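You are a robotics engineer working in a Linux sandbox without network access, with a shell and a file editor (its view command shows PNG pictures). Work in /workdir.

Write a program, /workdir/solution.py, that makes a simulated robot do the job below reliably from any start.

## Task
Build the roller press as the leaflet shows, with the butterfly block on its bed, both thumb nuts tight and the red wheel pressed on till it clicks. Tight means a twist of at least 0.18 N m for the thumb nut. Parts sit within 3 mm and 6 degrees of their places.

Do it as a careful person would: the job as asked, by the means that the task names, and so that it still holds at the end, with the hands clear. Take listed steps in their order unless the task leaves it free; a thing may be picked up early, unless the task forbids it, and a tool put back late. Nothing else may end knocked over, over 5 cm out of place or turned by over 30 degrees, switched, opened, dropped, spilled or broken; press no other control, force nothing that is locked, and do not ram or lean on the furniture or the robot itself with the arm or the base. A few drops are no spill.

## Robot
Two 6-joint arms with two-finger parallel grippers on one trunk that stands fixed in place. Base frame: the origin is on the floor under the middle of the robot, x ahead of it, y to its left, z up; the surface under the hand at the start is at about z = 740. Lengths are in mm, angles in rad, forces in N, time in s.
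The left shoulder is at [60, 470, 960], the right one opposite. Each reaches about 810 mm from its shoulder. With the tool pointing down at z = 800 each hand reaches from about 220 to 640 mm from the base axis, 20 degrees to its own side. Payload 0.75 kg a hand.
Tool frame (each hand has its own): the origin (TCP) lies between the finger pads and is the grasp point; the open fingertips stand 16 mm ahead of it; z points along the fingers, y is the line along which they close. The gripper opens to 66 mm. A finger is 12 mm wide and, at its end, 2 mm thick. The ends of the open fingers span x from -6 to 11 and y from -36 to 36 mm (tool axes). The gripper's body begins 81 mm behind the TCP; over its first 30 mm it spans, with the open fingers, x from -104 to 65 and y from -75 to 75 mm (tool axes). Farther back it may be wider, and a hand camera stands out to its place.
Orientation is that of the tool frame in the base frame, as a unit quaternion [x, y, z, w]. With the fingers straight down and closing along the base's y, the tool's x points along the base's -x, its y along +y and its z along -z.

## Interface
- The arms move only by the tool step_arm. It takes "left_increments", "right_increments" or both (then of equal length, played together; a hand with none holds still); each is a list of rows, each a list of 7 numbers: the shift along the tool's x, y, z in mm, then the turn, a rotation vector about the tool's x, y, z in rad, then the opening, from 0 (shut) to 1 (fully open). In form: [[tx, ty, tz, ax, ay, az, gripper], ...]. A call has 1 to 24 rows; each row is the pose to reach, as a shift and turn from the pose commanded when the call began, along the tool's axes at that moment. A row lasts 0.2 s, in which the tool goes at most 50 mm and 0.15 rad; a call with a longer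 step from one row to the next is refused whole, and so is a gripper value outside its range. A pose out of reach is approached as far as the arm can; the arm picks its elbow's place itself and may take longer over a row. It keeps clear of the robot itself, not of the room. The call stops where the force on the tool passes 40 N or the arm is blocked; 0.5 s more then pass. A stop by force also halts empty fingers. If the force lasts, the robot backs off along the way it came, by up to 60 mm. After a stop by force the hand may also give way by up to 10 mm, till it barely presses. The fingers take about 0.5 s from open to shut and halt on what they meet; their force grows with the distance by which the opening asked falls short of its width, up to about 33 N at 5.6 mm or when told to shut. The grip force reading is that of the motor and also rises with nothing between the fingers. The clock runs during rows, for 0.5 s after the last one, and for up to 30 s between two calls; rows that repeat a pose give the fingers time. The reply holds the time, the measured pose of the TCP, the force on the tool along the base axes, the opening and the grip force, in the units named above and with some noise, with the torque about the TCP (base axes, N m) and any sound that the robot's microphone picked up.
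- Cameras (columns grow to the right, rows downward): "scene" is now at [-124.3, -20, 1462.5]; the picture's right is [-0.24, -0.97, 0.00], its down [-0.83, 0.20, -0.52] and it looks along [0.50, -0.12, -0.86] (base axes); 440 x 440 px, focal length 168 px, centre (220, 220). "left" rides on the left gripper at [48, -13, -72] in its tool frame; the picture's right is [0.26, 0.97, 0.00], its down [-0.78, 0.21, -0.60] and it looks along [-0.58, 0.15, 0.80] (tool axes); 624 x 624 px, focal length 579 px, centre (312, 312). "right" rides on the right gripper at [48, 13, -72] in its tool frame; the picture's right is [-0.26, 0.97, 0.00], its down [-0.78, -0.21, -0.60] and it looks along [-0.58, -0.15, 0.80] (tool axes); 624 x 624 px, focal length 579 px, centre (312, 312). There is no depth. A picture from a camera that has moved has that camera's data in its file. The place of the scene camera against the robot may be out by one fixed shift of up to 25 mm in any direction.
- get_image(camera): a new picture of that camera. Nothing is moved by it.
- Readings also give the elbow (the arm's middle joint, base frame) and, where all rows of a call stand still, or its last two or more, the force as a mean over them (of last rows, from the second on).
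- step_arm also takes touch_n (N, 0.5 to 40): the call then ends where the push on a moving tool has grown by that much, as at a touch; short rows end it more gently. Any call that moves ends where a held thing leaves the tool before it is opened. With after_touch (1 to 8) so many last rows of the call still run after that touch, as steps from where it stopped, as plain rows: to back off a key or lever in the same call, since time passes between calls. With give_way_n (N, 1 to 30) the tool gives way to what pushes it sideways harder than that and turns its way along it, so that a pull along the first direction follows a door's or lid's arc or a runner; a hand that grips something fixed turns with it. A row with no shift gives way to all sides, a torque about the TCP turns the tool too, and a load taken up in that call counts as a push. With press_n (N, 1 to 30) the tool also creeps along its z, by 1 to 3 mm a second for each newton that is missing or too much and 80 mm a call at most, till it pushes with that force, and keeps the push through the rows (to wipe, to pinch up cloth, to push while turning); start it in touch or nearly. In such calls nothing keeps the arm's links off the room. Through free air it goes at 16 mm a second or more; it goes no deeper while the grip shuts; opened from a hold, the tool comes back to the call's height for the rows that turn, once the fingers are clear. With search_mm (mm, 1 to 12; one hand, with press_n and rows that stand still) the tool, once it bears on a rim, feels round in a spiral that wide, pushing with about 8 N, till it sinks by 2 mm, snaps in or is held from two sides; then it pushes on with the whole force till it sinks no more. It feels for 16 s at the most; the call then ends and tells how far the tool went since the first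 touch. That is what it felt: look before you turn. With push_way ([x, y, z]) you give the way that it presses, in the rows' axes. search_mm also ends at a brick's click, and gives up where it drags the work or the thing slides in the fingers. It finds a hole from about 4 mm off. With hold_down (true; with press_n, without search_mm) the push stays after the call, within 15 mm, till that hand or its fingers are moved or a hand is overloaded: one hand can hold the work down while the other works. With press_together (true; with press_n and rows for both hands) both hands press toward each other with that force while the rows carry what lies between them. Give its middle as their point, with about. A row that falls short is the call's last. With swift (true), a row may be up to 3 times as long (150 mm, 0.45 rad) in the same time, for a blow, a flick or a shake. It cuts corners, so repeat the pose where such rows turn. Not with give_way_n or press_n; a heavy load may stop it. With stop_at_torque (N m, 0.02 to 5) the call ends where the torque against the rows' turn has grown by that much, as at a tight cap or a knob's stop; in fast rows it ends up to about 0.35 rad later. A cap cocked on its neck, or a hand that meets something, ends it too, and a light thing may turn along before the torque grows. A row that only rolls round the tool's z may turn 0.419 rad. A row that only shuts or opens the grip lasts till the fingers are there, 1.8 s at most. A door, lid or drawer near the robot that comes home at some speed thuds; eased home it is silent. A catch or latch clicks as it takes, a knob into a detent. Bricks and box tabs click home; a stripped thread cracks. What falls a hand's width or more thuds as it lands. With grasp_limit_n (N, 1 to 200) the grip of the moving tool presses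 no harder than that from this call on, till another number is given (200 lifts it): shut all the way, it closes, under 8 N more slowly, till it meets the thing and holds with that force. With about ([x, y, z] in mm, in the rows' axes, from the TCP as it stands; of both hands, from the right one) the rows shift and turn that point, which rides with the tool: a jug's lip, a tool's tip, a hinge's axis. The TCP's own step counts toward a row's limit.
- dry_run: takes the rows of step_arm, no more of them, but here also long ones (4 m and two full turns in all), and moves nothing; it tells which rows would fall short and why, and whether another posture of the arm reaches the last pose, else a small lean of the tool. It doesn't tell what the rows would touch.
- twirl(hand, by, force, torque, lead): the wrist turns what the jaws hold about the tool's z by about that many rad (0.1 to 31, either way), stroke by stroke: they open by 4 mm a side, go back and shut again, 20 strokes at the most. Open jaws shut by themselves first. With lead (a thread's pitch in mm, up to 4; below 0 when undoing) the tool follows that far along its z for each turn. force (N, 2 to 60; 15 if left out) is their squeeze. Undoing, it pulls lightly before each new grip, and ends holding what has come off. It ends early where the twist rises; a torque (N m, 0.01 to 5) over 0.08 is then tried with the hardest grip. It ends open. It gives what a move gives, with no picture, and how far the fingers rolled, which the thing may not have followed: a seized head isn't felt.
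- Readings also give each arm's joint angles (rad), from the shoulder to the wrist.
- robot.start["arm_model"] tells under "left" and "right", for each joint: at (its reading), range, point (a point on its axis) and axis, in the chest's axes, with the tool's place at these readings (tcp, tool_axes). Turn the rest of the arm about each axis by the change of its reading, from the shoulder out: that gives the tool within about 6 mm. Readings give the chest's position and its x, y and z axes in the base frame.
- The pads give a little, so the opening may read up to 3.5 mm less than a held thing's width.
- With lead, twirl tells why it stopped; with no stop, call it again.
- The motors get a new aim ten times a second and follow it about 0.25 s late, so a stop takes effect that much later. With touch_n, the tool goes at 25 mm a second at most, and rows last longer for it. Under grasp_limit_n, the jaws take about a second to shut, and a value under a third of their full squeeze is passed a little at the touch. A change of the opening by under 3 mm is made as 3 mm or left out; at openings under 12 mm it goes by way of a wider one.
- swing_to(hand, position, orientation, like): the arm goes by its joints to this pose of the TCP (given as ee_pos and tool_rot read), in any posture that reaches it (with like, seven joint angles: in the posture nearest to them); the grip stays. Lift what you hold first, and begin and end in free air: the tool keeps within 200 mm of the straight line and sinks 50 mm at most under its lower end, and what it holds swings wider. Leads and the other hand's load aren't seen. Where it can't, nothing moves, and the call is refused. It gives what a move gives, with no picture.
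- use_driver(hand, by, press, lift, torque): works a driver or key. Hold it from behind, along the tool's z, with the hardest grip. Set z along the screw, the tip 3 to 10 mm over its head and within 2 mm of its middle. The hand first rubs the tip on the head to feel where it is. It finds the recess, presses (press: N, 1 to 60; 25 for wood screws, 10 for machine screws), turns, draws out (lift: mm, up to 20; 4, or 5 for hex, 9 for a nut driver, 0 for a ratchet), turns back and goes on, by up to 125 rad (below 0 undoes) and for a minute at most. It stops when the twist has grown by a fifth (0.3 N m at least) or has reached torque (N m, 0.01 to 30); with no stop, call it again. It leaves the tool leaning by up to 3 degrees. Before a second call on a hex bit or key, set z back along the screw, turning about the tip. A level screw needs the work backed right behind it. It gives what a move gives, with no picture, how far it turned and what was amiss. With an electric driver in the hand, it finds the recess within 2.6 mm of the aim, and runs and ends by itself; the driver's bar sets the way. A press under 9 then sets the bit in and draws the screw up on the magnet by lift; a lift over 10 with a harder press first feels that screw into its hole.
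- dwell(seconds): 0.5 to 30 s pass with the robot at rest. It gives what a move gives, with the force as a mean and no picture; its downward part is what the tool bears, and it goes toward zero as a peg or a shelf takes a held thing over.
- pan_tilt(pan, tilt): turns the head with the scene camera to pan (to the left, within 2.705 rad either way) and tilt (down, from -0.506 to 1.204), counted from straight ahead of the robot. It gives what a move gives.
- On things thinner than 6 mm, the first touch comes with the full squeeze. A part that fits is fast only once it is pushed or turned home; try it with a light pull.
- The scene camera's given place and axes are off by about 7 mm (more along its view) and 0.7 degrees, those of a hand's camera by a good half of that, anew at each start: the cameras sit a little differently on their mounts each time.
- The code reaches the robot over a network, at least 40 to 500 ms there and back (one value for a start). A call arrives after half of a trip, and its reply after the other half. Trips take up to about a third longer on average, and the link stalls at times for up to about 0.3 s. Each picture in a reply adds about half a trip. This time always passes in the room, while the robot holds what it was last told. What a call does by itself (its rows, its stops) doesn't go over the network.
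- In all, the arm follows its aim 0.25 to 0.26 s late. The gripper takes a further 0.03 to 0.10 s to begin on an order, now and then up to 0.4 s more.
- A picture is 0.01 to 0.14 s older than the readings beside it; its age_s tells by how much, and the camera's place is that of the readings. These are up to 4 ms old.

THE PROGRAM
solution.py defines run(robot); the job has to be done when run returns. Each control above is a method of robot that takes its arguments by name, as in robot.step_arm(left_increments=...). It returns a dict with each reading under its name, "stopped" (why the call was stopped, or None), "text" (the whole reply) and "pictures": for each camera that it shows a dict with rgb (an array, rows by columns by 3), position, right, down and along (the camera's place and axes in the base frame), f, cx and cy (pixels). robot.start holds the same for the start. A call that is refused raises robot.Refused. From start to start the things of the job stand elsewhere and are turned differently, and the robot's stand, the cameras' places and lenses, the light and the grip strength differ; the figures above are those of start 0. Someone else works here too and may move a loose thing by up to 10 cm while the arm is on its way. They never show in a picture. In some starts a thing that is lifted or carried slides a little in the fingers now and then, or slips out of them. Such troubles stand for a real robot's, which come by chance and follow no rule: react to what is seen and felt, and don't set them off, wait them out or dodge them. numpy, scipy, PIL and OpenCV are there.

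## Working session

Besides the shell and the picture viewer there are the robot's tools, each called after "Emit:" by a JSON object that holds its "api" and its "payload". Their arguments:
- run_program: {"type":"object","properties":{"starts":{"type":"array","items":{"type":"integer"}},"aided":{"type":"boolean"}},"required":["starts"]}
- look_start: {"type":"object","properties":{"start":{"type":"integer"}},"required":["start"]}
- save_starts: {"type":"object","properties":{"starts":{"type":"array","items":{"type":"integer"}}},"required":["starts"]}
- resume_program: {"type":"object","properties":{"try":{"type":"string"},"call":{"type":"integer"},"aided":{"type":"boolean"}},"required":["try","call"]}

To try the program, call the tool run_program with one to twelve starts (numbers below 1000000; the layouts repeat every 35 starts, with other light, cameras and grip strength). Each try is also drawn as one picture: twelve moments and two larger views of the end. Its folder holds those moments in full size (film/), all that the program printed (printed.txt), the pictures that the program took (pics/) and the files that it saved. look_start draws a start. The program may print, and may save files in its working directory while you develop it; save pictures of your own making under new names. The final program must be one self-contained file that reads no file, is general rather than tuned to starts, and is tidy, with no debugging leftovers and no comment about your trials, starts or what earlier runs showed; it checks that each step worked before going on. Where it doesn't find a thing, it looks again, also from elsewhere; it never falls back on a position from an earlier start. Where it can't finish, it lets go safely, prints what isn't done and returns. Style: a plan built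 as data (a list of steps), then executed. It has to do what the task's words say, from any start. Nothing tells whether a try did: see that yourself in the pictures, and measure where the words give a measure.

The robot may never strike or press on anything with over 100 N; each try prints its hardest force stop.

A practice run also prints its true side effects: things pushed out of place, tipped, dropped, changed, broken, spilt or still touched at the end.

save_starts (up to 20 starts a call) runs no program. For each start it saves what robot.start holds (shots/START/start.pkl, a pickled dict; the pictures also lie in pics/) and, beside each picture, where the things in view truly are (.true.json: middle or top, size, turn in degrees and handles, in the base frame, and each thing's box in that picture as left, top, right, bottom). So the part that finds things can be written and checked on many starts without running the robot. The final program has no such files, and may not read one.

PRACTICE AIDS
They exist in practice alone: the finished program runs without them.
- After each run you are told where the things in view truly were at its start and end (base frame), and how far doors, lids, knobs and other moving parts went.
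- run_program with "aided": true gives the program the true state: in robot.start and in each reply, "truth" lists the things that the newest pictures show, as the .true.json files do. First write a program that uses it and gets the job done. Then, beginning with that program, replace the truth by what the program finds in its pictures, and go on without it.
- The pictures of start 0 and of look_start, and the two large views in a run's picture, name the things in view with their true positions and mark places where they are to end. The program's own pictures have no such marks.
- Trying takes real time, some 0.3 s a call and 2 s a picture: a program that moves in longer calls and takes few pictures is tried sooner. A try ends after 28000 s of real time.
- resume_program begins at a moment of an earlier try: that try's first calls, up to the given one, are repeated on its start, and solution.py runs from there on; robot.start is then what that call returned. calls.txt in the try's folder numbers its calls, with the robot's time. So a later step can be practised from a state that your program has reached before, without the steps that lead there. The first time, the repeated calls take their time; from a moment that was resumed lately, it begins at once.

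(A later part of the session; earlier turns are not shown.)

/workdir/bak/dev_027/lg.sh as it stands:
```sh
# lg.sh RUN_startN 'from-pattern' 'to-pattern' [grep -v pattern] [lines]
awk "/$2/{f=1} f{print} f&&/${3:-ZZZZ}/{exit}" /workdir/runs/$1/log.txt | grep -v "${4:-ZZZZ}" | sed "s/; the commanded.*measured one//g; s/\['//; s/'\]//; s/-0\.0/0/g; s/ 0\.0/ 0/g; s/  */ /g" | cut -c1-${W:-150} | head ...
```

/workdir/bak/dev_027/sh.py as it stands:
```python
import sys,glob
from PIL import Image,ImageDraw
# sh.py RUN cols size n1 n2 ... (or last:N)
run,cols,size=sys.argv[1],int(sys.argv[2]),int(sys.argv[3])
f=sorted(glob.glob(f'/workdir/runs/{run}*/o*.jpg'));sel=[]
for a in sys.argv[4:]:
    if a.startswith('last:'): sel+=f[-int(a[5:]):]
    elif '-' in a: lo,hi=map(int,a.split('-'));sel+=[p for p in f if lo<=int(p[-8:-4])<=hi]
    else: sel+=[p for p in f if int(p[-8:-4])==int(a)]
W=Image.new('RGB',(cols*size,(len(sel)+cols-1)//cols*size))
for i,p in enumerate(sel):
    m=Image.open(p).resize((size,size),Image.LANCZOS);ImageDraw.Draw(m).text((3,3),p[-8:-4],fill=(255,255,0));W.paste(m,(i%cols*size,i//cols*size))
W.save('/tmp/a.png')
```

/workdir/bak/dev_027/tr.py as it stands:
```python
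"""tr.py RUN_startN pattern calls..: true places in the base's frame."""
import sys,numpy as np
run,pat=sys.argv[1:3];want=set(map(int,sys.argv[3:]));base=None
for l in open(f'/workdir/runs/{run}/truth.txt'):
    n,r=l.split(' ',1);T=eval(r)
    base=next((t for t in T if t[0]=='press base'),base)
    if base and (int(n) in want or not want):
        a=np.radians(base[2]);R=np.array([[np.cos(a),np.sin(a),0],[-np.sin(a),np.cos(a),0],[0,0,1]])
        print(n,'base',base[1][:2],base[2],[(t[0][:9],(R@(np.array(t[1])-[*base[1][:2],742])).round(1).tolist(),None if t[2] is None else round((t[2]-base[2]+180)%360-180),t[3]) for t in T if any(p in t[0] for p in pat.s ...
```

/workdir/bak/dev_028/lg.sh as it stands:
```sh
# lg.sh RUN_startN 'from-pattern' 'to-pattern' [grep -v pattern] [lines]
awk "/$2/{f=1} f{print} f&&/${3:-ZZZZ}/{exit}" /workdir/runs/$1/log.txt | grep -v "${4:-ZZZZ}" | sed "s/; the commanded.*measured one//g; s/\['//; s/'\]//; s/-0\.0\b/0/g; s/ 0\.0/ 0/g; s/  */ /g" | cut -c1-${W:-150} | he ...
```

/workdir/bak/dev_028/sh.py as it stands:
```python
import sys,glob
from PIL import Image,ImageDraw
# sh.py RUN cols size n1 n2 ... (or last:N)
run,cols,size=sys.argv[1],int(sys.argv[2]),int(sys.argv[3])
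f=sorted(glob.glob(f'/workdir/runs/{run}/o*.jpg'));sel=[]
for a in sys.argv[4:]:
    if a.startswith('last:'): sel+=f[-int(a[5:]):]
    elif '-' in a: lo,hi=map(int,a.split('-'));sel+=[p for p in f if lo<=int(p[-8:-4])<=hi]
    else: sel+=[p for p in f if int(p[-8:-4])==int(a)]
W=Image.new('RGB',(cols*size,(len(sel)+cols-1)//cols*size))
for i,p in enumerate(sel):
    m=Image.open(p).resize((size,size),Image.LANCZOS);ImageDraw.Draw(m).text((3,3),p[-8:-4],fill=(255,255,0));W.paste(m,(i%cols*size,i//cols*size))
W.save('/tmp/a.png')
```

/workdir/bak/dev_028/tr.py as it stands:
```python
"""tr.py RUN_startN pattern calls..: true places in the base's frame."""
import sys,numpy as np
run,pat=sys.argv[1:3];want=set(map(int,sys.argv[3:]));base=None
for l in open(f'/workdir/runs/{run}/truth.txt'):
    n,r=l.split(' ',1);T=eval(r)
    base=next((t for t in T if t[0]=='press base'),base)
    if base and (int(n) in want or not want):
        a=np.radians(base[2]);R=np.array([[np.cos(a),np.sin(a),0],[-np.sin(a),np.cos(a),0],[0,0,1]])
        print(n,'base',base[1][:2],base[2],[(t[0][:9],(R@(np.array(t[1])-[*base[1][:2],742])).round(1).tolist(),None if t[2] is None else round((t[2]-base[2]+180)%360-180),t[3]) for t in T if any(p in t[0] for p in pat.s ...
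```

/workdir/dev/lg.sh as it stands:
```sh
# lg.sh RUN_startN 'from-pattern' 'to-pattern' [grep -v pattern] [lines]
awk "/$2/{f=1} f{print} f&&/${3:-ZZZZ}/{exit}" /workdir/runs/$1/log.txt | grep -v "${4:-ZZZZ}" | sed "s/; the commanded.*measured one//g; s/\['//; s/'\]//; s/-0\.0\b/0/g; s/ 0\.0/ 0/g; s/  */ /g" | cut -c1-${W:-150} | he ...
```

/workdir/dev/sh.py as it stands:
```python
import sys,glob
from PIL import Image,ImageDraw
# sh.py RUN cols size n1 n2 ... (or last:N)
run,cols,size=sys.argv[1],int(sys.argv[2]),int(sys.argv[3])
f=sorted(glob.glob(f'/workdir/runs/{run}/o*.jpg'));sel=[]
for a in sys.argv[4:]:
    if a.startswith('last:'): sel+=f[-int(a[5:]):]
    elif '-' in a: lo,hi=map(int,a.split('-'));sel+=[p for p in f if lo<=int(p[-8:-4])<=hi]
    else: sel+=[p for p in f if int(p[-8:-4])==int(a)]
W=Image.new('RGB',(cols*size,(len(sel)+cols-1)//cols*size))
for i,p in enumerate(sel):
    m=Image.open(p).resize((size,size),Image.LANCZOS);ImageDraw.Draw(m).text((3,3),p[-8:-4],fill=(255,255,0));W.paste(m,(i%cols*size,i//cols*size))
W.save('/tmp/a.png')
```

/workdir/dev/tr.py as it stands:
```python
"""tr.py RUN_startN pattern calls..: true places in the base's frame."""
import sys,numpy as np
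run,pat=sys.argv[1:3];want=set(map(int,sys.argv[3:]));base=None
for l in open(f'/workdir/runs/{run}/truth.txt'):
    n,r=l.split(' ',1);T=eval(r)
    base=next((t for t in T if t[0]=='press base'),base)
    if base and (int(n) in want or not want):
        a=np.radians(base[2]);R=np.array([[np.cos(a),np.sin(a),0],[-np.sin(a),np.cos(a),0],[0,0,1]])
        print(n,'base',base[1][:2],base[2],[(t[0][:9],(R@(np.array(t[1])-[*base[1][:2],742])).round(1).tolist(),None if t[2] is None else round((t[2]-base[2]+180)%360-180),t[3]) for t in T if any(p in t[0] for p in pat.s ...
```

```bash
cd /workdir/dev; ls ../runs/028_start7/pics | tail -4; W=150 sh lg.sh 028_start11 '^.100[0-9] ' '^.107[0-2] ' 'CHECK' 48; python3 tr.py 028_start11 'nut,bridge' | awk '$1>975 && $1<1085' | cut -c1-220 | awk 'NR%3==0'
```

```text
938_left.json
938_left.png
939_right.json
939_right.png
[1000 1544] see l base e69 p100 s11 u1 | thumb e76 p89 s59 u1 off 3.3 -0.4 25.5 -0.7 -2.7 -0.1
[1001 1544] see r base e84 p100 s5 u1 | thumb e56 p92 s92 u1 off 3.3 -0.6 25.5 -0.8 -2.8 -0.1
[1001 1544] attend eyes 2 q 1.0 0.5 1.4 -0.1 1.3 2.6
[1002 1547] bring 17 off 2.1 -0.3 21.5 -0.1 -0.7 -0.4 F -3.1 -5.2 3.8 w 24.4
[1003 1547] see l base e70 p100 s11 u1 | thumb e75 p94 s52 u1 off 1.9 -0.2 21.4 -0.2 -0.7 -0.5
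[1004 1547] see r base e88 p100 s4 u1 | thumb e57 p92 s92 u2 off 2.0 -0.2 21.5 -0.3 -0.7 -0.4
[1005 1549] bring 15 off 2.3 -0.1 18.4 -0.4 -0.6 0.4 F 2.0 2.4 10.5 w 24.4
[1006 1549] see l base e74 p100 s11 u0 | thumb e57 p95 s61 u8 off 2.3 0 18.4 -0.4 -0.4 0.4
[1007 1549] SLID 0.34->0.59
[1007 1549] see r base e85 p100 s4 u2 | thumb e59 p94 s91 u1 off 2.8 -0.4 20.0 -0.4 5.2 0.3
[1008 1553] bring 13.5 off 2.3 -0.2 20.5 -0.5 -0.6 0 F 4.0 7.5 6.6 w 24.4
[1009 1553] see l base e74 p100 s11 u1 | thumb e75 p94 s51 u10 off 1.4 0.1 19.0 -0.5 -0.3 0
[1010 1553] see r base e82 p100 s6 u1 | thumb e58 p92 s90 u4 off 1.4 0.1 19.1 -0.6 0 0
[1011 1555] adv off 1.5 -0.2 13.3 -0.9 -0.4 0.1 F -1.4 -0.2 20.2 w 24.4
[1012 1555] see l base e85 p97 s8 u0 | thumb e85 p96 s41 u16 off -0.1 -0.2 13.4 -1.0 5.6 -0.2
[1013 1555] see r base e83 p100 s6 u3 | thumb e60 p93 s90 u7 off 0.8 0.6 14.0 -0.2 5.2 0
[1013 1555] not in thumb nut 0 0 0
[1015 1560] bring 21 off 0.6 1.1 19.8 0.2 -0.2 0.2 F 5.3 7.5 4.7 w 24.4
[1016 1560] see l base e72 p99 s11 u1 | thumb e84 p96 s39 u3 off -0.1 0.5 19.6 0.1 1.1 0.3
[1017 1560] see r base e85 p100 s9 u1 | thumb e56 p96 s92 u2 off 0.4 1.0 20.0 0.2 1.4 0.3
[1018 1563] bring 17 off 0 0.7 18.3 0.2 0 0.1 F 2.2 3.5 8.3 w 24.4
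[1019 1563] see l base e72 p96 s11 u0 | thumb e78 p95 s50 u3 off 0.1 0.6 18.3 0.1 0.1 0.1
[1020 1563] see r base e86 p100 s9 u5 | thumb e58 p95 s92 u4 off 0.4 0.8 18.5 0 0.3 0
[1021 1565] adv off -0.1 0.1 7.7 -0.3 0.2 0 F 0.5 0.8 18.4 w 24.4
[1022 1565] see l base e92 p99 s8 u1 | thumb e80 p95 s38 u2 off -0.4 -0.4 8.3 -0.4 0.6 0.1
[1023 1565] see r base e84 p100 s10 u1 | thumb e61 p95 s92 u5 off 0.2 0.2 8.7 0.2 1.0 0
[1023 1565] ENTERED thumb nut 0.2 -0.3 0
[1027 1572] roll 2.80 q 2.789 tw -0.062 w 24.4 F 1.1 2.4 14.9 | -1.5 0.7 13.7 -179.1 -5.7 -19.1
[1027 1572] stroke
[1032 1580] see l base e92 p100 s8 u2 | thumb e82 p89 s18 u1 off -0.2 0.5 8.9 -0.7 1.5 0
[1033 1580] see r base e75 p70 s12 u22 | thumb e54 p96 s100 u9 off -0.3 0.6 8.4 1.1 0.2 0
[1038 1593] roll -1.60 q -1.627 tw -0.133 w 24.4 F 6.2 9.9 9.8 | 1.6 5.2 8.9 -179.4 0.3 -122.0
[1039 1594] roll -1.46 q -1.484 tw -0.132 w 24.4 F 5.3 9.9 7.8 | 1.9 5.0 8.8 -179.2 0.3 -130.1
[1040 1595] roll -1.32 q -1.346 tw -0.181 w 24.4 F 4.8 8.2 5.9 | 1.4 4.5 8.7 -179.2 0.6 -138.2
[1041 1596] roll -1.18 q -1.206 tw -0.134 w 24.4 F 5.1 7.5 8.3 | 1.5 4.0 8.6 -179.0 0.6 -146.2
[1042 1597] roll -1.04 q -1.066 tw -0.153 w 24.4 F 6.6 10.2 8.1 | 1.1 3.5 8.7 -179.0 0.8 -154.3
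[1043 1598] roll -0.90 q -0.918 tw -0.082 w 24.4 F 6.1 10.3 6.4 | 0.5 3.0 8.6 -178.9 0.8 -162.7
[1044 1600] roll 0.22 q 0.204 tw -0.025 w 24.4 F 8.0 8.9 8.7 | -2.6 -1.2 8.2 -179.5 1.9 132.7
[1045 1602] roll 1.34 q 1.312 tw -0.152 w 24.4 F 5.3 2.9 11.2 | -7.3 -3.0 7.8 -179.8 2.1 69.3
[1046 1603] roll 1.48 q 1.454 tw -0.137 w 24.6 F 3.4 -0.5 11.5 | -8.4 -3.2 7.6 -179.8 2.1 61.2
[1047 1604] roll 1.62 q 1.600 tw -0.042 w 24.4 F 2.7 -1.6 10.0 | -9.7 -3.5 7.5 -179.7 2.3 52.8
[1048 1606] roll 2.74 q 2.717 tw -0.144 w 23.6 F -3.4 -7.7 14.1 | -13.1 3.2 6.3 179.9 2.9 -11.3
[1049 1607] roll 2.80 q 2.779 tw -0.118 w 23.6 F -4.0 -8.0 15.3 | -12.9 3.6 6.5 179.9 2.9 -15.0
[1049 1607] stroke
[1054 1615] see l base e10 p70 s8 u3 | thumb e2 p70 s14 u2 off -0.3 0.6 7.3 1.1 0.2 0
[1055 1615] see r base e18 p70 s12 u0 | thumb e16 p70 s100 u1 off -0.3 0.6 7.3 1.1 0.2 0
[1058 1620] TROUBLE the thumb nut is not between the fingers
[1059 1621] release [] F 1.1 0.9 -0.5 w 0
988 base [314.0, -32.0] 91.0 [('press bri', [1.0, 1.0, 122.0], 0, 10), ('thumb nut', [67.3, 15.8, 125.0], 18, 0)]
1000 base [314.0, -32.0] 91.0 [('press bri', [1.0, 1.0, 122.0], 0, 10), ('thumb nut', [-66.3, -16.8, 150.0], 122, 3), ('thumb nut', [67.3, 15.8, 125.0], 18, 0)]
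1004 base [314.0, -32.0] 91.0 [('press bri', [1.0, 1.0, 121.0], 0, 9), ('thumb nut', [-67.3, -15.8, 146.0], 122, 1), ('thumb nut', [67.3, 15.8, 125.0], 18, 0)]
1009 base [314.0, -32.0] 91.0 [('press bri', [0.0, 1.0, 120.0], 0, 8), ('thumb nut', [-67.3, -15.8, 144.0], 121, 1), ('thumb nut', [67.3, 15.8, 125.0], 18, 0)]
1013 base [314.0, -32.0] 91.0 [('press bri', [0.0, 1.0, 118.0], 0, 6), ('thumb nut', [-67.3, -15.8, 138.0], 120, 6), ('thumb nut', [67.3, 15.8, 125.0], 18, 1)]
1019 base [314.0, -32.0] 91.0 [('press bri', [0.0, 1.0, 120.0], 0, 8), ('thumb nut', [-68.3, -15.8, 143.0], 120, 0), ('thumb nut', [67.3, 15.8, 125.0], 18, 1)]
1023 base [314.0, -32.0] 91.0 [('press bri', [0.0, 0.0, 116.0], 0, 3), ('thumb nut', [-68.3, -16.8, 133.0], 120, 0), ('thumb nut', [67.3, 15.8, 125.0], 19, 0)]
1054 base [295.0, -62.0] 71.0 [('press bri', [0.9, 0.3, 115.0], 0, 3), ('thumb nut', [-68.5, -16.2, 132.0], -172, 0), ('thumb nut', [67.2, 16.8, 125.0], 106, 0)]
1069 base [295.0, -62.0] 71.0 [('press bri', [0.9, 0.3, 115.0], 0, 3), ('thumb nut', [-68.5, -16.2, 132.0], -172, 0), ('thumb nut', [67.2, 16.8, 125.0], 109, 0)]
```

```bash
cd /workdir/dev; W=140 sh lg.sh 028_start8 'STEP 5' 'STEP 6' 'CHECK\|see r' 200 | awk 'NR<42 || NR>140'; python3 tr.py 028_start8 'rest' | awk '$1>425 && $1<523' | cut -c1-200 | awk 'NR%6==0'
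```

```text
[388 658] STEP 5 bed rest
[388 658] take left bed rest lean 30 w 12 618.2 189.3 746.3 0.8 -0.1 94.2
[391 666] exam bed rest e55 p100 s79 u12 618.2 189.3 746.4 0.4 -0.1 94.2
[393 669] see l bed r e63 p100 s87 u6 618.2 189.3 746.4 0.3 -0.1 94.2
[396 674] took 10.8 -1.7 1.0 2.3 -0.1 -0.4 0.2
[398 676] see l bed r e57 p98 s62 u1 619.5 189.8 769.9 -0.7 0.8 -85.7
[401 682] see l bed r e61 p100 s60 u0 391.2 57.5 765.0 0.2 -0.6 -140.0
[402 685] release 392.3 60.0 740.1 -0.1 -0.3 -140.2 F -6.4 3.9 6.7 w 10.8
[407 691] exam bed rest e69 p100 s79 u2 391.0 59.2 738.9 -1.9 -1.1 -139.7
[407 691] take right bed rest lean 19 w 12 391.0 59.2 738.9 -1.9 -1.1 -139.7
[412 705] exam bed rest e60 p100 s100 u39 391.9 59.1 739.2 -1.2 -0.6 -139.8
[416 711] adv 0.4 -0.3 -0.9
[418 714] took 11.2 0.7 -0.1 -0.6 0.1 -0.2 -0.2
[429 741] see l base e83 p100 s58 u3 | bed r e58 p93 s78 u12 off 3.1 4.0 20.4 0.8 -0.2 0
[430 741] attend eyes 2 q 0.7 0.7 1.3 0.3 1.3 0.9
[431 744] bring 19 off -1.3 -3.4 20.1 -0.3 0.2 0.1 F -5.8 -5.3 -0.2 w 11.2
[432 744] see l base e82 p98 s56 u1 | bed r e62 p89 s81 u9 off -1.5 -3.5 19.9 -0.2 0.3 0.2
[434 746] bring 17 off -0.7 -1.7 20.1 -0.6 0.4 -0.1 F 7.2 6.9 -3.0 w 11.2
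[435 746] see l base e83 p100 s56 u2 | bed r e58 p87 s92 u9 off -0.9 -1.8 20.3 -0.5 0.5 0
[437 749] adv off -1.7 -1.6 10.6 -0.6 0.4 -0.1 F 0.5 0.6 6.7 w 11.2
[438 749] see l base e82 p98 s56 u1 | bed r e71 p89 s74 u5 off -2.0 -1.0 10.9 -0.3 -1.1 -0.1
[439 749] not in bed rest 0 0 0
[441 754] bring 23 off -0.9 1.6 20.2 0 0.1 -0.1 F 2.4 2.4 -3.3 w 11.2
[442 754] see l base e82 p100 s54 u1 | bed r e69 p88 s84 u1 off -2.0 1.3 19.6 0 0.2 0
[444 756] bring 19 off -1.2 0.7 17.7 -0.1 0.1 0 F -5.4 -5.9 -0.8 w 11.2
[445 756] see l base e83 p98 s57 u3 | bed r e65 p89 s84 u15 off -1.4 0.9 17.6 0 0 0
[447 759] adv off -1.0 -0.8 11.3 -0.5 -0.1 -0.1 F -2.5 -2.3 5.2 w 11.2
[448 759] see l base e82 p98 s53 u1 | bed r e66 p90 s81 u1 off -2.2 -0.8 10.7 -0.5 0.3 0
[449 759] not in bed rest -0.4 -0.4 0
[451 763] bring 23 off -0.8 0.2 22.3 0 0.2 -0.1 F 3.1 1.7 -4.3 w 11.2
[452 763] see l base e82 p100 s56 u0 | bed r e64 p86 s82 u0 off -1.8 0.2 22.2 -0.1 0.2 0.1
[454 766] bring 19 off 0.6 -1.8 19.7 -0.3 0.2 0 F -4.0 -4.4 0.7 w 11.2
[455 766] see l base e83 p98 s55 u1 | bed r e70 p90 s84 u15 off 0.7 -1.6 19.0 -0.2 0.1 0
[457 768] bring 17 off -1.8 0.4 17.2 0.1 0.2 0.1 F -5.3 -4.3 0.5 w 11.2
[458 768] see l base e82 p98 s53 u0 | bed r e69 p89 s93 u11 off -2.0 0.4 17.4 0.2 0.1 0.1
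[460 770] bring 15.5 off -2.3 -0.1 17.1 0.1 0.2 0.1 F 0.5 0.3 1.9 w 11.2
[461 770] see l base e83 p100 s55 u1 | bed r e58 p89 s86 u14 off -2.4 0.2 17.0 0.1 0.3 0.2
[463 773] adv off 1.5 1.1 9.7 0 -0.7 0 F 1.2 1.3 4.8 w 11.2
[464 773] SHOVED base 0.60->0.82
[464 773] see l base e82 p100 s54 u0 | bed r e66 p89 s68 u8 off -1.5 0.5 9.7 1.4 -1.6 0.1
[466 776] adv off 0.2 -0.1 10.7 1.2 -1.5 -0.4 F 0.4 -2.0 15.1 w 11.2
436 base [413.0, -83.0] 162.0 [('bed rest', [1.0, 48.7, 60.0], -180, 2)]
446 base [413.0, -83.0] 162.0 [('bed rest', [-0.9, 51.2, 57.0], 179, 0)]
456 base [413.0, -83.0] 162.0 [('bed rest', [2.0, 49.0, 58.0], -180, 1)]
465 base [412.0, -84.0] 162.0 [('bed rest', [0.7, 49.6, 49.0], -180, 1)]
475 base [413.0, -83.0] 162.0 [('bed rest', [1.0, 51.9, 58.0], 179, 0)]
485 base [413.0, -83.0] 162.0 [('bed rest', [1.6, 50.0, 57.0], -180, 0)]
495 base [413.0, -83.0] 162.0 [('bed rest', [4.2, 51.8, 59.0], -180, 2)]
504 base [412.0, -84.0] 162.0 [('bed rest', [1.0, 48.7, 49.0], 179, 1)]
514 base [412.0, -84.0] 162.0 [('bed rest', [-0.6, 50.3, 44.0], -180, 1)]
```

```bash
cd /workdir/dev; W=140 sh lg.sh 028_start8 '^.42[5-9] ' 'STEP 6' 'CHECK' 200 | grep -v "bring\|not in" | sed 's/base e[0-9]* p[0-9]* //; s/bed r//' | awk 'NR<70' | cut -c1-100; python3 sh.py 028_start8 3 520 429 430 438 439 448 449
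```

```text
[425 732] see r  e54 p98 s65 u0 off 2.7 2.4 23.3 0.4 -0.1 -0.2
[429 741] see l s58 u3 |  e58 p93 s78 u12 off 3.1 4.0 20.4 0.8 -0.2 0
[430 741] see r s4 u1 |  e52 p98 s66 u4 off 3.0 4.0 20.4 0.8 -0.1 -0.1
[430 741] attend eyes 2 q 0.7 0.7 1.3 0.3 1.3 0.9
[432 744] see l s56 u1 |  e62 p89 s81 u9 off -1.5 -3.5 19.9 -0.2 0.3 0.2
[433 744] see r s7 u2 |  e54 p98 s65 u3 off -1.4 -3.6 20.0 -0.3 0.3 0.1
[435 746] see l s56 u2 |  e58 p87 s92 u9 off -0.9 -1.8 20.3 -0.5 0.5 0
[436 746] see r s7 u1 |  e54 p98 s65 u2 off -0.8 -1.8 20.4 -0.6 0.5 0
[437 749] adv off -1.7 -1.6 10.6 -0.6 0.4 -0.1 F 0.5 0.6 6.7 w 11.2
[438 749] see l s56 u1 |  e71 p89 s74 u5 off -2.0 -1.0 10.9 -0.3 -1.1 -0.1
[439 749] see r s8 u3 |  e55 p97 s67 u10 off -0.7 -1.2 11.8 -0.5 -1.0 -0.4
[442 754] see l s54 u1 |  e69 p88 s84 u1 off -2.0 1.3 19.6 0 0.2 0
[443 754] see r s7 u1 |  e57 p98 s68 u5 off -0.7 1.2 20.3 -0.2 0.1 0
[445 756] see l s57 u3 |  e65 p89 s84 u15 off -1.4 0.9 17.6 0 0 0
[446 756] see r s6 u3 |  e57 p98 s67 u2 off -1.6 0.7 17.5 -0.1 0 0
[447 759] adv off -1.0 -0.8 11.3 -0.5 -0.1 -0.1 F -2.5 -2.3 5.2 w 11.2
[448 759] see l s53 u1 |  e66 p90 s81 u1 off -2.2 -0.8 10.7 -0.5 0.3 0
[449 759] see r s8 u2 |  e55 p98 s67 u3 off -1.2 -0.7 11.4 -0.5 0.4 -0.3
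[452 763] see l s56 u0 |  e64 p86 s82 u0 off -1.8 0.2 22.2 -0.1 0.2 0.1
[453 763] see r s7 u2 |  e55 p98 s66 u5 off -1.1 0 22.7 -0.2 0.3 0
[455 766] see l s55 u1 |  e70 p90 s84 u15 off 0.7 -1.6 19.0 -0.2 0.1 0
[456 766] see r s7 u21 |  e55 p97 s66 u1 off 1.3 -1.6 19.1 -0.2 0.1 -0.1
[458 768] see l s53 u0 |  e69 p89 s93 u11 off -2.0 0.4 17.4 0.2 0.1 0.1
[459 768] see r s6 u8 |  e54 p98 s66 u4 off -2.1 0.3 17.5 0.1 0.2 0.1
[461 770] see l s55 u1 |  e58 p89 s86 u14 off -2.4 0.2 17.0 0.1 0.3 0.2
[462 770] see r s8 u8 |  e56 p99 s66 u2 off -2.4 0.2 17.0 0.1 0.3 0.2
[463 773] adv off 1.5 1.1 9.7 0 -0.7 0 F 1.2 1.3 4.8 w 11.2
[464 773] SHOVED base 0.60->0.82
[464 773] see l s54 u0 |  e66 p89 s68 u8 off -1.5 0.5 9.7 1.4 -1.6 0.1
[465 773] see r s8 u3 |  e55 p98 s67 u9 off 0.3 0.5 11.0 1.3 -1.5 -0.3
[466 776] adv off 0.2 -0.1 10.7 1.2 -1.5 -0.4 F 0.4 -2.0 15.1 w 11.2
[467 776] see l s52 u0 |  e61 p91 s75 u2 off -0.1 0.5 9.7 1.6 -2.0 0
[468 776] see r s9 u3 |  e56 p98 s67 u7 off 1.0 0.2 10.6 1.4 -2.0 -0.3
[471 780] SHOVED base 0.69->0.83
[471 780] see l s54 u0 |  e62 p90 s81 u1 off 1.2 2.9 19.8 -1.2 0.3 0
[472 780] see r s3 u1 |  e50 p98 s67 u4 off 1.9 2.9 20.3 -1.2 0.4 -0.2
[474 783] see l s55 u0 |  e68 p90 s92 u3 off 0 1.7 19.1 0.2 0 -0.3
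[475 783] see r s3 u1 |  e50 p98 s67 u1 off 0.2 1.7 19.2 0.1 0 -0.4
[476 786] adv off 2.5 2.2 10.3 0.1 -0.1 -0.8 F -3.7 -4.6 10.8 w 11.2
[477 786] SHOVED base 0.60->0.83
[477 786] see l s53 u0 |  e67 p88 s61 u5 off 0.3 1.6 10.5 1.5 -0.1 -1.5
[478 786] see r s7 u2 |  e54 p96 s68 u3 off 1.5 1.7 11.5 1.5 -0.2 -1.3
[481 791] SHOVED base 0.69->0.83
[481 791] see l s53 u0 |  e69 p89 s82 u1 off 2.9 1.8 19.2 -1.1 0.7 0.4
[482 791] see r s7 u0 |  e55 p95 s69 u2 off 3.3 2.0 19.5 -1.0 0.7 0.2
[484 793] see l s55 u0 |  e72 p90 s91 u3 off 1.2 -0.6 18.2 -0.1 0.3 0.1
[485 793] see r s7 u5 |  e51 p96 s69 u2 off 1.0 -0.5 18.1 -0.1 0.3 0
[486 796] adv off 0.8 1.0 9.8 0 0.1 0.1 F 2.4 0.8 13.8 w 11.2
[487 796] SHOVED base 0.57->0.82
[487 796] see l s52 u0 |  e67 p89 s73 u3 off -0.5 0.4 10.0 1.4 -0.8 0.4
[488 796] see r s9 u4 |  e56 p96 s69 u6 off 0.7 0.2 11.0 1.3 -0.8 0
[489 799] adv off 0.5 -0.3 11.0 0.9 -1.0 -0.2 F -4.2 -4.1 17.5 w 11.2
[490 799] see l s51 u1 |  e65 p90 s61 u4 off -0.3 0.9 10.4 2.0 -1.1 -0.2
[491 799] see r s9 u5 |  e58 p98 s68 u15 off 0.2 0.6 10.7 1.6 -1.2 -0.1
[494 804] SHOVED base 0.67->0.82
[494 804] see l s53 u0 |  e60 p89 s66 u8 off -0.5 1.0 18.4 -2.1 1.3 0.6
[495 804] see r s7 u6 |  e51 p96 s67 u6 off 1.0 0.8 19.2 -2.1 1.0 0.3
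[497 807] see l s55 u0 |  e64 p89 s91 u3 off -0.3 -0.7 17.7 -0.2 0 0
[498 807] see r s7 u7 |  e52 p97 s69 u1 off 0.2 -0.7 18.1 -0.3 0 -0.1
[499 810] adv off 1.0 0.5 9.7 0.1 -0.3 0.1 F -0.6 -2.2 12.7 w 11.2
[500 810] SHOVED base 0.58->0.83
[500 810] see l s51 u0 |  e66 p87 s70 u1 off -0.1 0.2 10.0 1.7 -1.4 0.2
[501 810] see r s8 u3 |  e54 p97 s68 u7 off 0.6 0.1 10.8 1.6 -1.1 -0.1
[502 812] adv off 0.4 -0.5 10.6 1.3 -1.2 -0.5 F 0.7 -3.1 19.5 w 11.2
[503 812] see l s50 u0 |  e70 p87 s70 u3 off -0.3 0 9.9 2.1 -1.5 -0.5
[504 812] see r s8 u1 |  e55 p97 s69 u2 off 0.4 -0.1 10.6 2.0 -1.3 -0.6
[507 817] SHOVED base 0.68->0.83
[507 817] see l s53 u0 |  e67 p88 s85 u0 off 1.7 1.9 20.5 -0.5 0.6 0.2
[508 817] see r s7 u0 |  e52 p97 s69 u6 off 1.8 1.4 20.5 -0.8 0.7 0.3
```

View /tmp/a.png

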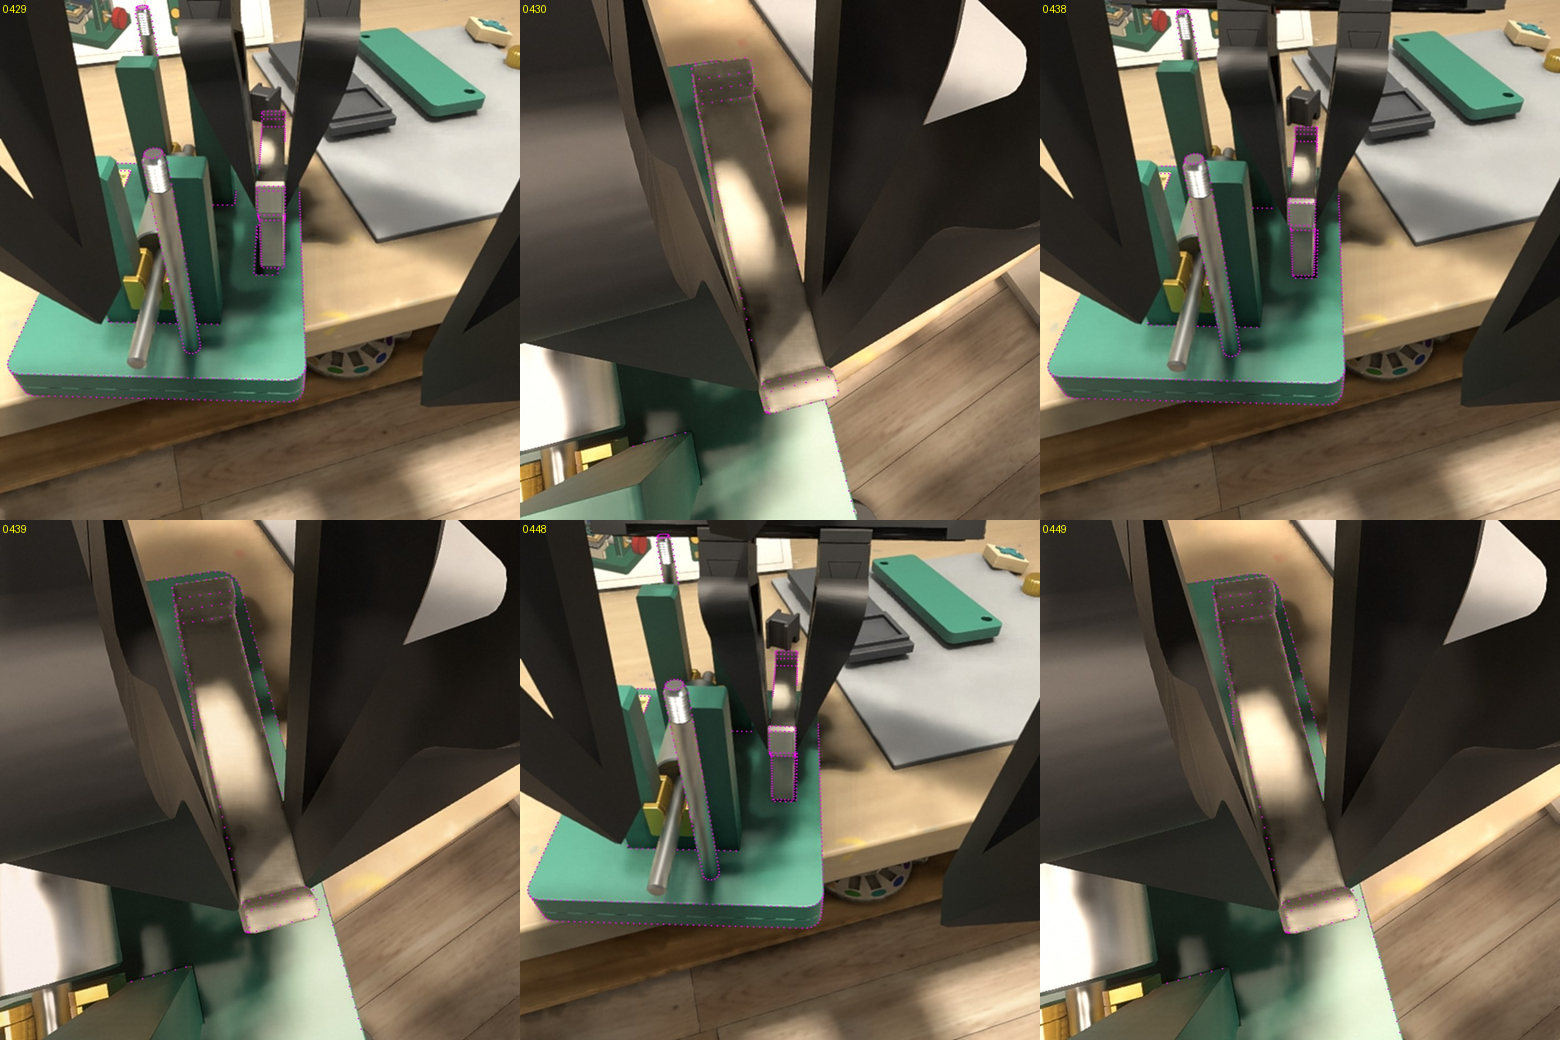

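```bash
cd /workdir/dev; W=150 sh lg.sh 028_start0 '^.55[0-9] ' 'GIVE' 'CHECK' 200 | sed 's/base e/b e/; s/butte //' | grep -v "see r" | awk 'NR<62|| /TROUB|STEP/' | cut -c1-130; python3 tr.py 028_start0 'bed,butter' | awk '$1>550 && $1<730' | cut -c1-260 | awk 'NR%9==0'
```

```text
[550 899] see l b e81 p84 s47 u1 | bed e63 p70 s52 u10 off -3.7 1.4 -1.5 0.2 0.3 -0.3
[553 902] bring 1.7396264723940238 off -1.4 0.6 -0.4 -0.1 0.4 0.3 F -2.4 -6.9 -0.4 w 55.2
[554 902] see l b e81 p85 s46 u0 | bed e64 p70 s56 u5 off -3.0 0.3 -1.5 -0.4 0.5 0.8
[556 904] bring -1.5 off -2.2 -0.2 -1.9 -0.1 0.7 0.1 F -5.9 -11.9 4.6 w 55.2
[557 904] see l b e81 p84 s46 u0 | bed e62 p70 s56 u2 off -3.6 0.4 -2.6 -0.1 1.0 -0.2
[560 907] bring 0.5127931400118197 off -2.6 -0.4 -0.3 -0.1 0.5 -0.4 F 2.1 4.3 -4.0 w 55.2
[561 907] see l b e81 p84 s47 u0 | bed e69 p70 s56 u2 off -3.8 -0.3 -1.4 0 0.8 -0.6
[563 909] bring -2.5 off -1.5 -0.9 -1.2 -0.1 0.6 0 F -6.9 -13.8 8.3 w 55.2
[564 909] see l b e82 p84 s46 u0 | bed e67 p70 s56 u2 off -3.3 -0.7 -1.9 0.1 1.0 -0.3
[567 912] bring 1.2387250289832483 off -0.8 -0.6 1.6 0 0.2 0.1 F 2.9 4.5 -3.9 w 55.2
[568 912] see l b e81 p84 s46 u0 | bed e70 p70 s56 u1 off -1.8 -0.6 1.0 -0.2 0.4 0.1
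[570 914] bring -2.5 off 4.6 -0.6 0.3 0.1 -0.3 0.5 F -4.4 -7.6 5.8 w 55.2
[571 914] see l b e81 p84 s46 u0 | bed e66 p70 s57 u1 off 3.6 -0.7 -0.3 0 -0.1 0.4
[572 914] release off 3.6 -0.6 -0.3 0.1 -0.2 0.3 F -4.4 -7.6 5.8 w 55.2
[577 920] see l b e81 p84 s44 u0 | bed e46 p80 s70 u4 off 5.3 -0.8 -1.1 0.5 1.2 -0.3
[578 920] TROUBLE the bed does not sit right
[579 922] STEP 7 bed
[585 934] SHOVED bed 0.44->0.64
[585 934] see l b e84 p87 s48 u0 | bed e64 p96 s90 u4 off 5.4 -0.8 1.4 -0.5 -6.8 1.4
[586 934] BEHOLD False 2
[586 934] take right bed lean 7 w 56 353.8 -62.0 809.0 -0.3 -6.9 64.0
[595 954] adv 0.6 -1.3 0.3
[597 957] took 55.4 -0.9 -1.2 -0.3 0.6 -0.1 -0.4
[600 963] see l b e80 p81 s49 u1 | bed e74 p97 s52 u3 off 8.3 -1.4 4.0 -0.2 -7.1 1.7
[601 963] attend eyes 2 q 0.8 0.6 1.4 0.1 0.9 1.3
[602 967] bring -0.5 off 5.5 0.2 5.3 -0.1 -1.3 -0.5 F -3.4 -3.8 3.3 w 55.4
[603 967] see l b e83 p87 s47 u0 | bed e76 p90 s52 u1 off 4.7 -0.6 4.9 0 -0.8 -0.4
[606 971] bring 3.8 off 1.1 0.6 5.1 0.1 -0.5 0 F 7.1 6.4 -2.3 w 55.4
[607 971] see l b e85 p88 s48 u0 | bed e77 p91 s54 u0 off 0.8 0.4 5.0 0.1 -0.4 -0.1
[609 973] bring -1.5 off -1.1 0 -0.3 0 0 0 F -0.8 -0.3 4.5 w 55.4
[610 973] see l b e85 p87 s48 u0 | bed e75 p90 s48 u1 off -1.9 -0.3 -1.2 -0.1 0.2 0.2
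[613 977] bring 2.045666099735764 off 0.3 -0.4 2.6 -0.1 0.2 0 F 0.1 -0.1 -4.1 w 55.4
[614 977] see l b e86 p85 s48 u0 | bed e78 p90 s52 u0 off 0.4 -0.8 2.4 0 -0.1 -0.3
[616 979] bring -2.5 off -0.2 -0.2 -0.1 -0.1 -0.4 0.3 F -1.2 -4.3 6.2 w 55.4
[617 979] see l b e85 p83 s48 u0 | bed e77 p90 s49 u0 off -0.5 -0.6 -0.5 -0.1 -0.2 0.4
[618 979] release off -0.6 -0.7 -0.5 -0.1 -0.2 0.4 F -1.2 -4.3 6.2 w 55.4
[623 987] see l b e85 p86 s47 u0 | bed e71 p97 s54 u1 off -1.6 -1.0 -1.5 -0.3 0.5 0.2
[624 987] DONE bed off 0.1 0.4 -0.1 -0.2 0.3 0.2
[624 987] STEP 8 butterfly block
[624 987] take right butterfly block lean 1 w 36 602.4 -580.9 740.1 -0.1 0.6 87.4
[626 993] exam butterfly block e59 p88 s100 u7 601.8 -580.6 740.7 0.6 -0.1 87.5
[631 1000] took 34.8 0 2.0 2.6 -0.3 -0.1 -0.1
[641 1023] see l b e72 p95 s42 u1 | bed e51 p93 s53 u5 | e71 p87 s84 u3 off -2.3 -1.1 16.5 1.8 0.1 0.3
[642 1023] attend eyes 2 q 0.8 0.7 1.3 0 1.2 -0.2
[643 1026] bring 11 off -1.5 0.6 9.2 0.4 0.4 0.1 F -0.8 -0.3 2.2 w 34.8
[644 1026] SHOVED bed 0.46->0.59
[644 1026] see l b e75 p96 s44 u1 | bed e59 p91 s49 u1 | e71 p86 s86 u2 off -6.0 0.3 9.2 0.8 0.5 0.1
[646 1028] bring 9 off 0.7 0.2 10.1 0.1 -0.2 -0.2 F -5.3 -5.7 0.3 w 34.8
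[647 1028] see l b e75 p96 s44 u0 | bed e58 p91 s45 u0 | e72 p87 s86 u1 off 0.3 0.2 10.1 0.1 -0.2 -0.1
[649 1031] adv off 2.7 -0.5 5.1 0 -0.7 -0.1 F 0.3 -0.2 6.9 w 34.8
[650 1031] see l b e74 p96 s43 u0 | bed e63 p93 s37 u1 | e79 p87 s72 u2 off 2.3 0 5.7 -1.0 -2.3 -0.6
[651 1031] not in butterfly block 0 0 0
[653 1035] bring 15 off 0.3 0.5 14.5 -0.2 -0.3 0.2 F -4.5 -6.1 -0.4 w 34.8
[654 1035] see l b e77 p97 s43 u0 | bed e56 p92 s49 u1 | e68 p83 s84 u4 off 2.6 -0.3 14.7 -0.7 0.9 1.0
[656 1038] bring 11 off 0.8 -0.4 10.9 -0.2 -0.1 -0.2 F 6.8 8.3 -1.8 w 34.8
[657 1038] see l b e78 p95 s44 u1 | bed e61 p89 s43 u0 | e73 p86 s84 u1 off 1.2 -0.5 10.9 -0.2 -0.2 0
[659 1040] adv off 0.9 0 4.2 -0.2 -0.3 -0.1 F 1.7 2.1 7.5 w 34.8
[660 1040] see l b e78 p95 s44 u0 | bed e60 p92 s43 u1 | e75 p86 s83 u7 off 1.2 0.3 4.9 -0.9 -5.1 0.2
[661 1040] not in butterfly block -0.4 -0.8 0
[663 1046] bring 15 off 0.4 -0.5 14.6 0 -0.5 -0.4 F -5.7 -6.5 1.0 w 34.8
[664 1046] see l b e76 p95 s41 u1 | bed e60 p92 s46 u1 | e71 p75 s81 u2 off 0.4 -0.6 13.6 0.5 1.0 -0.7
[718 1098] TROUBLE a pose is out of reach
[720 1101] STEP 8 butterfly block
[720 1101] TROUBLE no room to put the butterfly block in
[721 1102] STEP 8 butterfly block
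[721 1102] TROUBLE no room to put the butterfly block in
[722 1104] STEP 8 butterfly block
[722 1104] TROUBLE no room to put the butterfly block in
565 base [348.0, -64.0] 63.0 [('bed rest', [1.7, -49.6, 39.0], -180, 3), ('bed rest', [0.5, 49.6, 39.0], 0, 2), ('press bed', [3.1, -1.8, 71.0], 1, 1)]
591 base [348.0, -64.0] 63.0 [('bed rest', [-0.5, -49.6, 39.0], -180, 0), ('bed rest', [-0.8, 50.1, 39.0], 0, 0), ('press bed', [7.6, -1.7, 72.0], 1, 7)]
611 base [348.0, -64.0] 63.0 [('bed rest', [-0.5, -49.6, 38.0], -180, 0), ('bed rest', [-0.8, 50.1, 39.0], 0, 0), ('press bed', [0.0, 0.0, 69.0], 0, 0)]
637 base [348.0, -64.0] 63.0 [('bed rest', [0.4, -49.2, 39.0], -180, 0), ('bed rest', [0.1, 50.5, 39.0], 0, 0), ('press bed', [0.0, 0.0, 69.0], 0, 0), ('butterfly', [-0.9, -57.7, 96.0], 1, 1)]
654 base [348.0, -64.0] 63.0 [('bed rest', [0.8, -50.1, 39.0], -180, 0), ('bed rest', [-0.8, 50.1, 39.0], 0, 0), ('press bed', [0.0, 0.0, 69.0], 0, 0), ('butterfly', [7.6, -56.7, 92.0], 1, 3)]
668 base [348.0, -64.0] 63.0 [('bed rest', [-0.1, -50.5, 39.0], -180, 0), ('bed rest', [-0.8, 50.1, 39.0], 0, 0), ('press bed', [0.5, -0.9, 69.0], 0, 0), ('butterfly', [5.4, -56.8, 89.0], 0, 2)]
684 base [348.0, -64.0] 63.0 [('bed rest', [-0.1, -50.5, 39.0], -180, 0), ('bed rest', [0.5, 49.6, 39.0], 0, 0), ('press bed', [-0.4, -1.3, 69.0], 1, 0), ('butterfly', [7.1, -58.1, 93.0], 1, 2)]
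698 base [348.0, -64.0] 63.0 [('bed rest', [-0.1, -50.5, 39.0], -180, 0), ('bed rest', [-0.8, 50.1, 39.0], 0, 0), ('press bed', [-0.4, -1.3, 69.0], 0, 0), ('butterfly', [8.0, -57.6, 93.0], 2, 1)]
713 base [348.0, -64.0] 63.0 [('bed rest', [-0.1, -50.5, 38.0], -180, 0), ('bed rest', [-0.8, 50.1, 39.0], 0, 0), ('press bed', [0.9, -1.8, 69.0], 1, 0), ('butterfly', [4.9, -58.1, 81.0], 1, 4)]
```

```bash
cd /workdir/dev; W=150 sh lg.sh 028_start0 'STEP 7' '^.550 ' 'CHECK' 200 | sed 's/base e/b e/; s/butte //' | cut -c1-130; python3 sh.py 028_start0 3 520 544 545 564 641 657 658
```

```text
[523 861] STEP 7 bed
[523 861] take right bed lean 25 w 56 577.4 -267.8 751.4 -3.7 9.4 66.1
[527 871] exam bed e97 p74 s21 u5 577.8 -267.8 750.9 -3.7 9.4 66.1
[529 874] see r bed e89 p71 s22 u5 578.0 -267.9 750.4 -3.7 9.4 66.1
[532 878] took 55.2 -1.2 1.8 1.0 0 -0.3 -0.1
[534 880] see r bed e88 p73 s21 u2 578.5 -266.5 769.6 -3.8 8.2 65.7
[538 888] see r bed e86 p70 s20 u0 off 0.3 -0.9 22.6 0 -0.1 -0.2
[541 893] see l b e82 p89 s49 u1 | bed e73 p70 s53 u12 off -0.4 -0.8 21.6 0 0 -0.2
[542 893] see r base none | bed e82 p70 s20 u1 off -0.4 -0.9 21.5 0 0 -0.1
[542 893] attend eyes 2 q 1.2 0.6 1.4 -0.3 1.1 -1.3
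[543 895] bring 13 off 0.5 -0.2 13.0 0 -0.1 -0.2 F 0.5 0.9 1.6 w 55.2
[544 895] see l b e82 p84 s47 u0 | bed e73 p70 s54 u12 off 0.5 -0.1 13.0 0 -0.2 -0.2
[545 895] see r base none | bed e89 p70 s20 u1 off 0.5 -0.2 12.9 0 -0.1 -0.2
[546 897] adv off -0.3 0.4 0.4 0.1 -0.2 -0.1 F 0.6 0.9 1.6 w 55.2
[547 897] see l b e82 p85 s47 u0 | bed e66 p70 s51 u7 off -0.3 0.6 0.3 -0.3 -0.2 0.3
[548 897] see r base none | bed e84 p70 s20 u3 off -0.2 0.2 0.3 0 -0.2 0
[548 897] ENTERED bed 0 0 0
[549 899] bring -0.5 off -0.1 0.3 0.3 -0.1 -0.2 0.2 F -1.6 -3.3 2.5 w 55.2
[550 899] see l b e81 p84 s47 u1 | bed e63 p70 s52 u10 off -3.7 1.4 -1.5 0.2 0.3 -0.3
```

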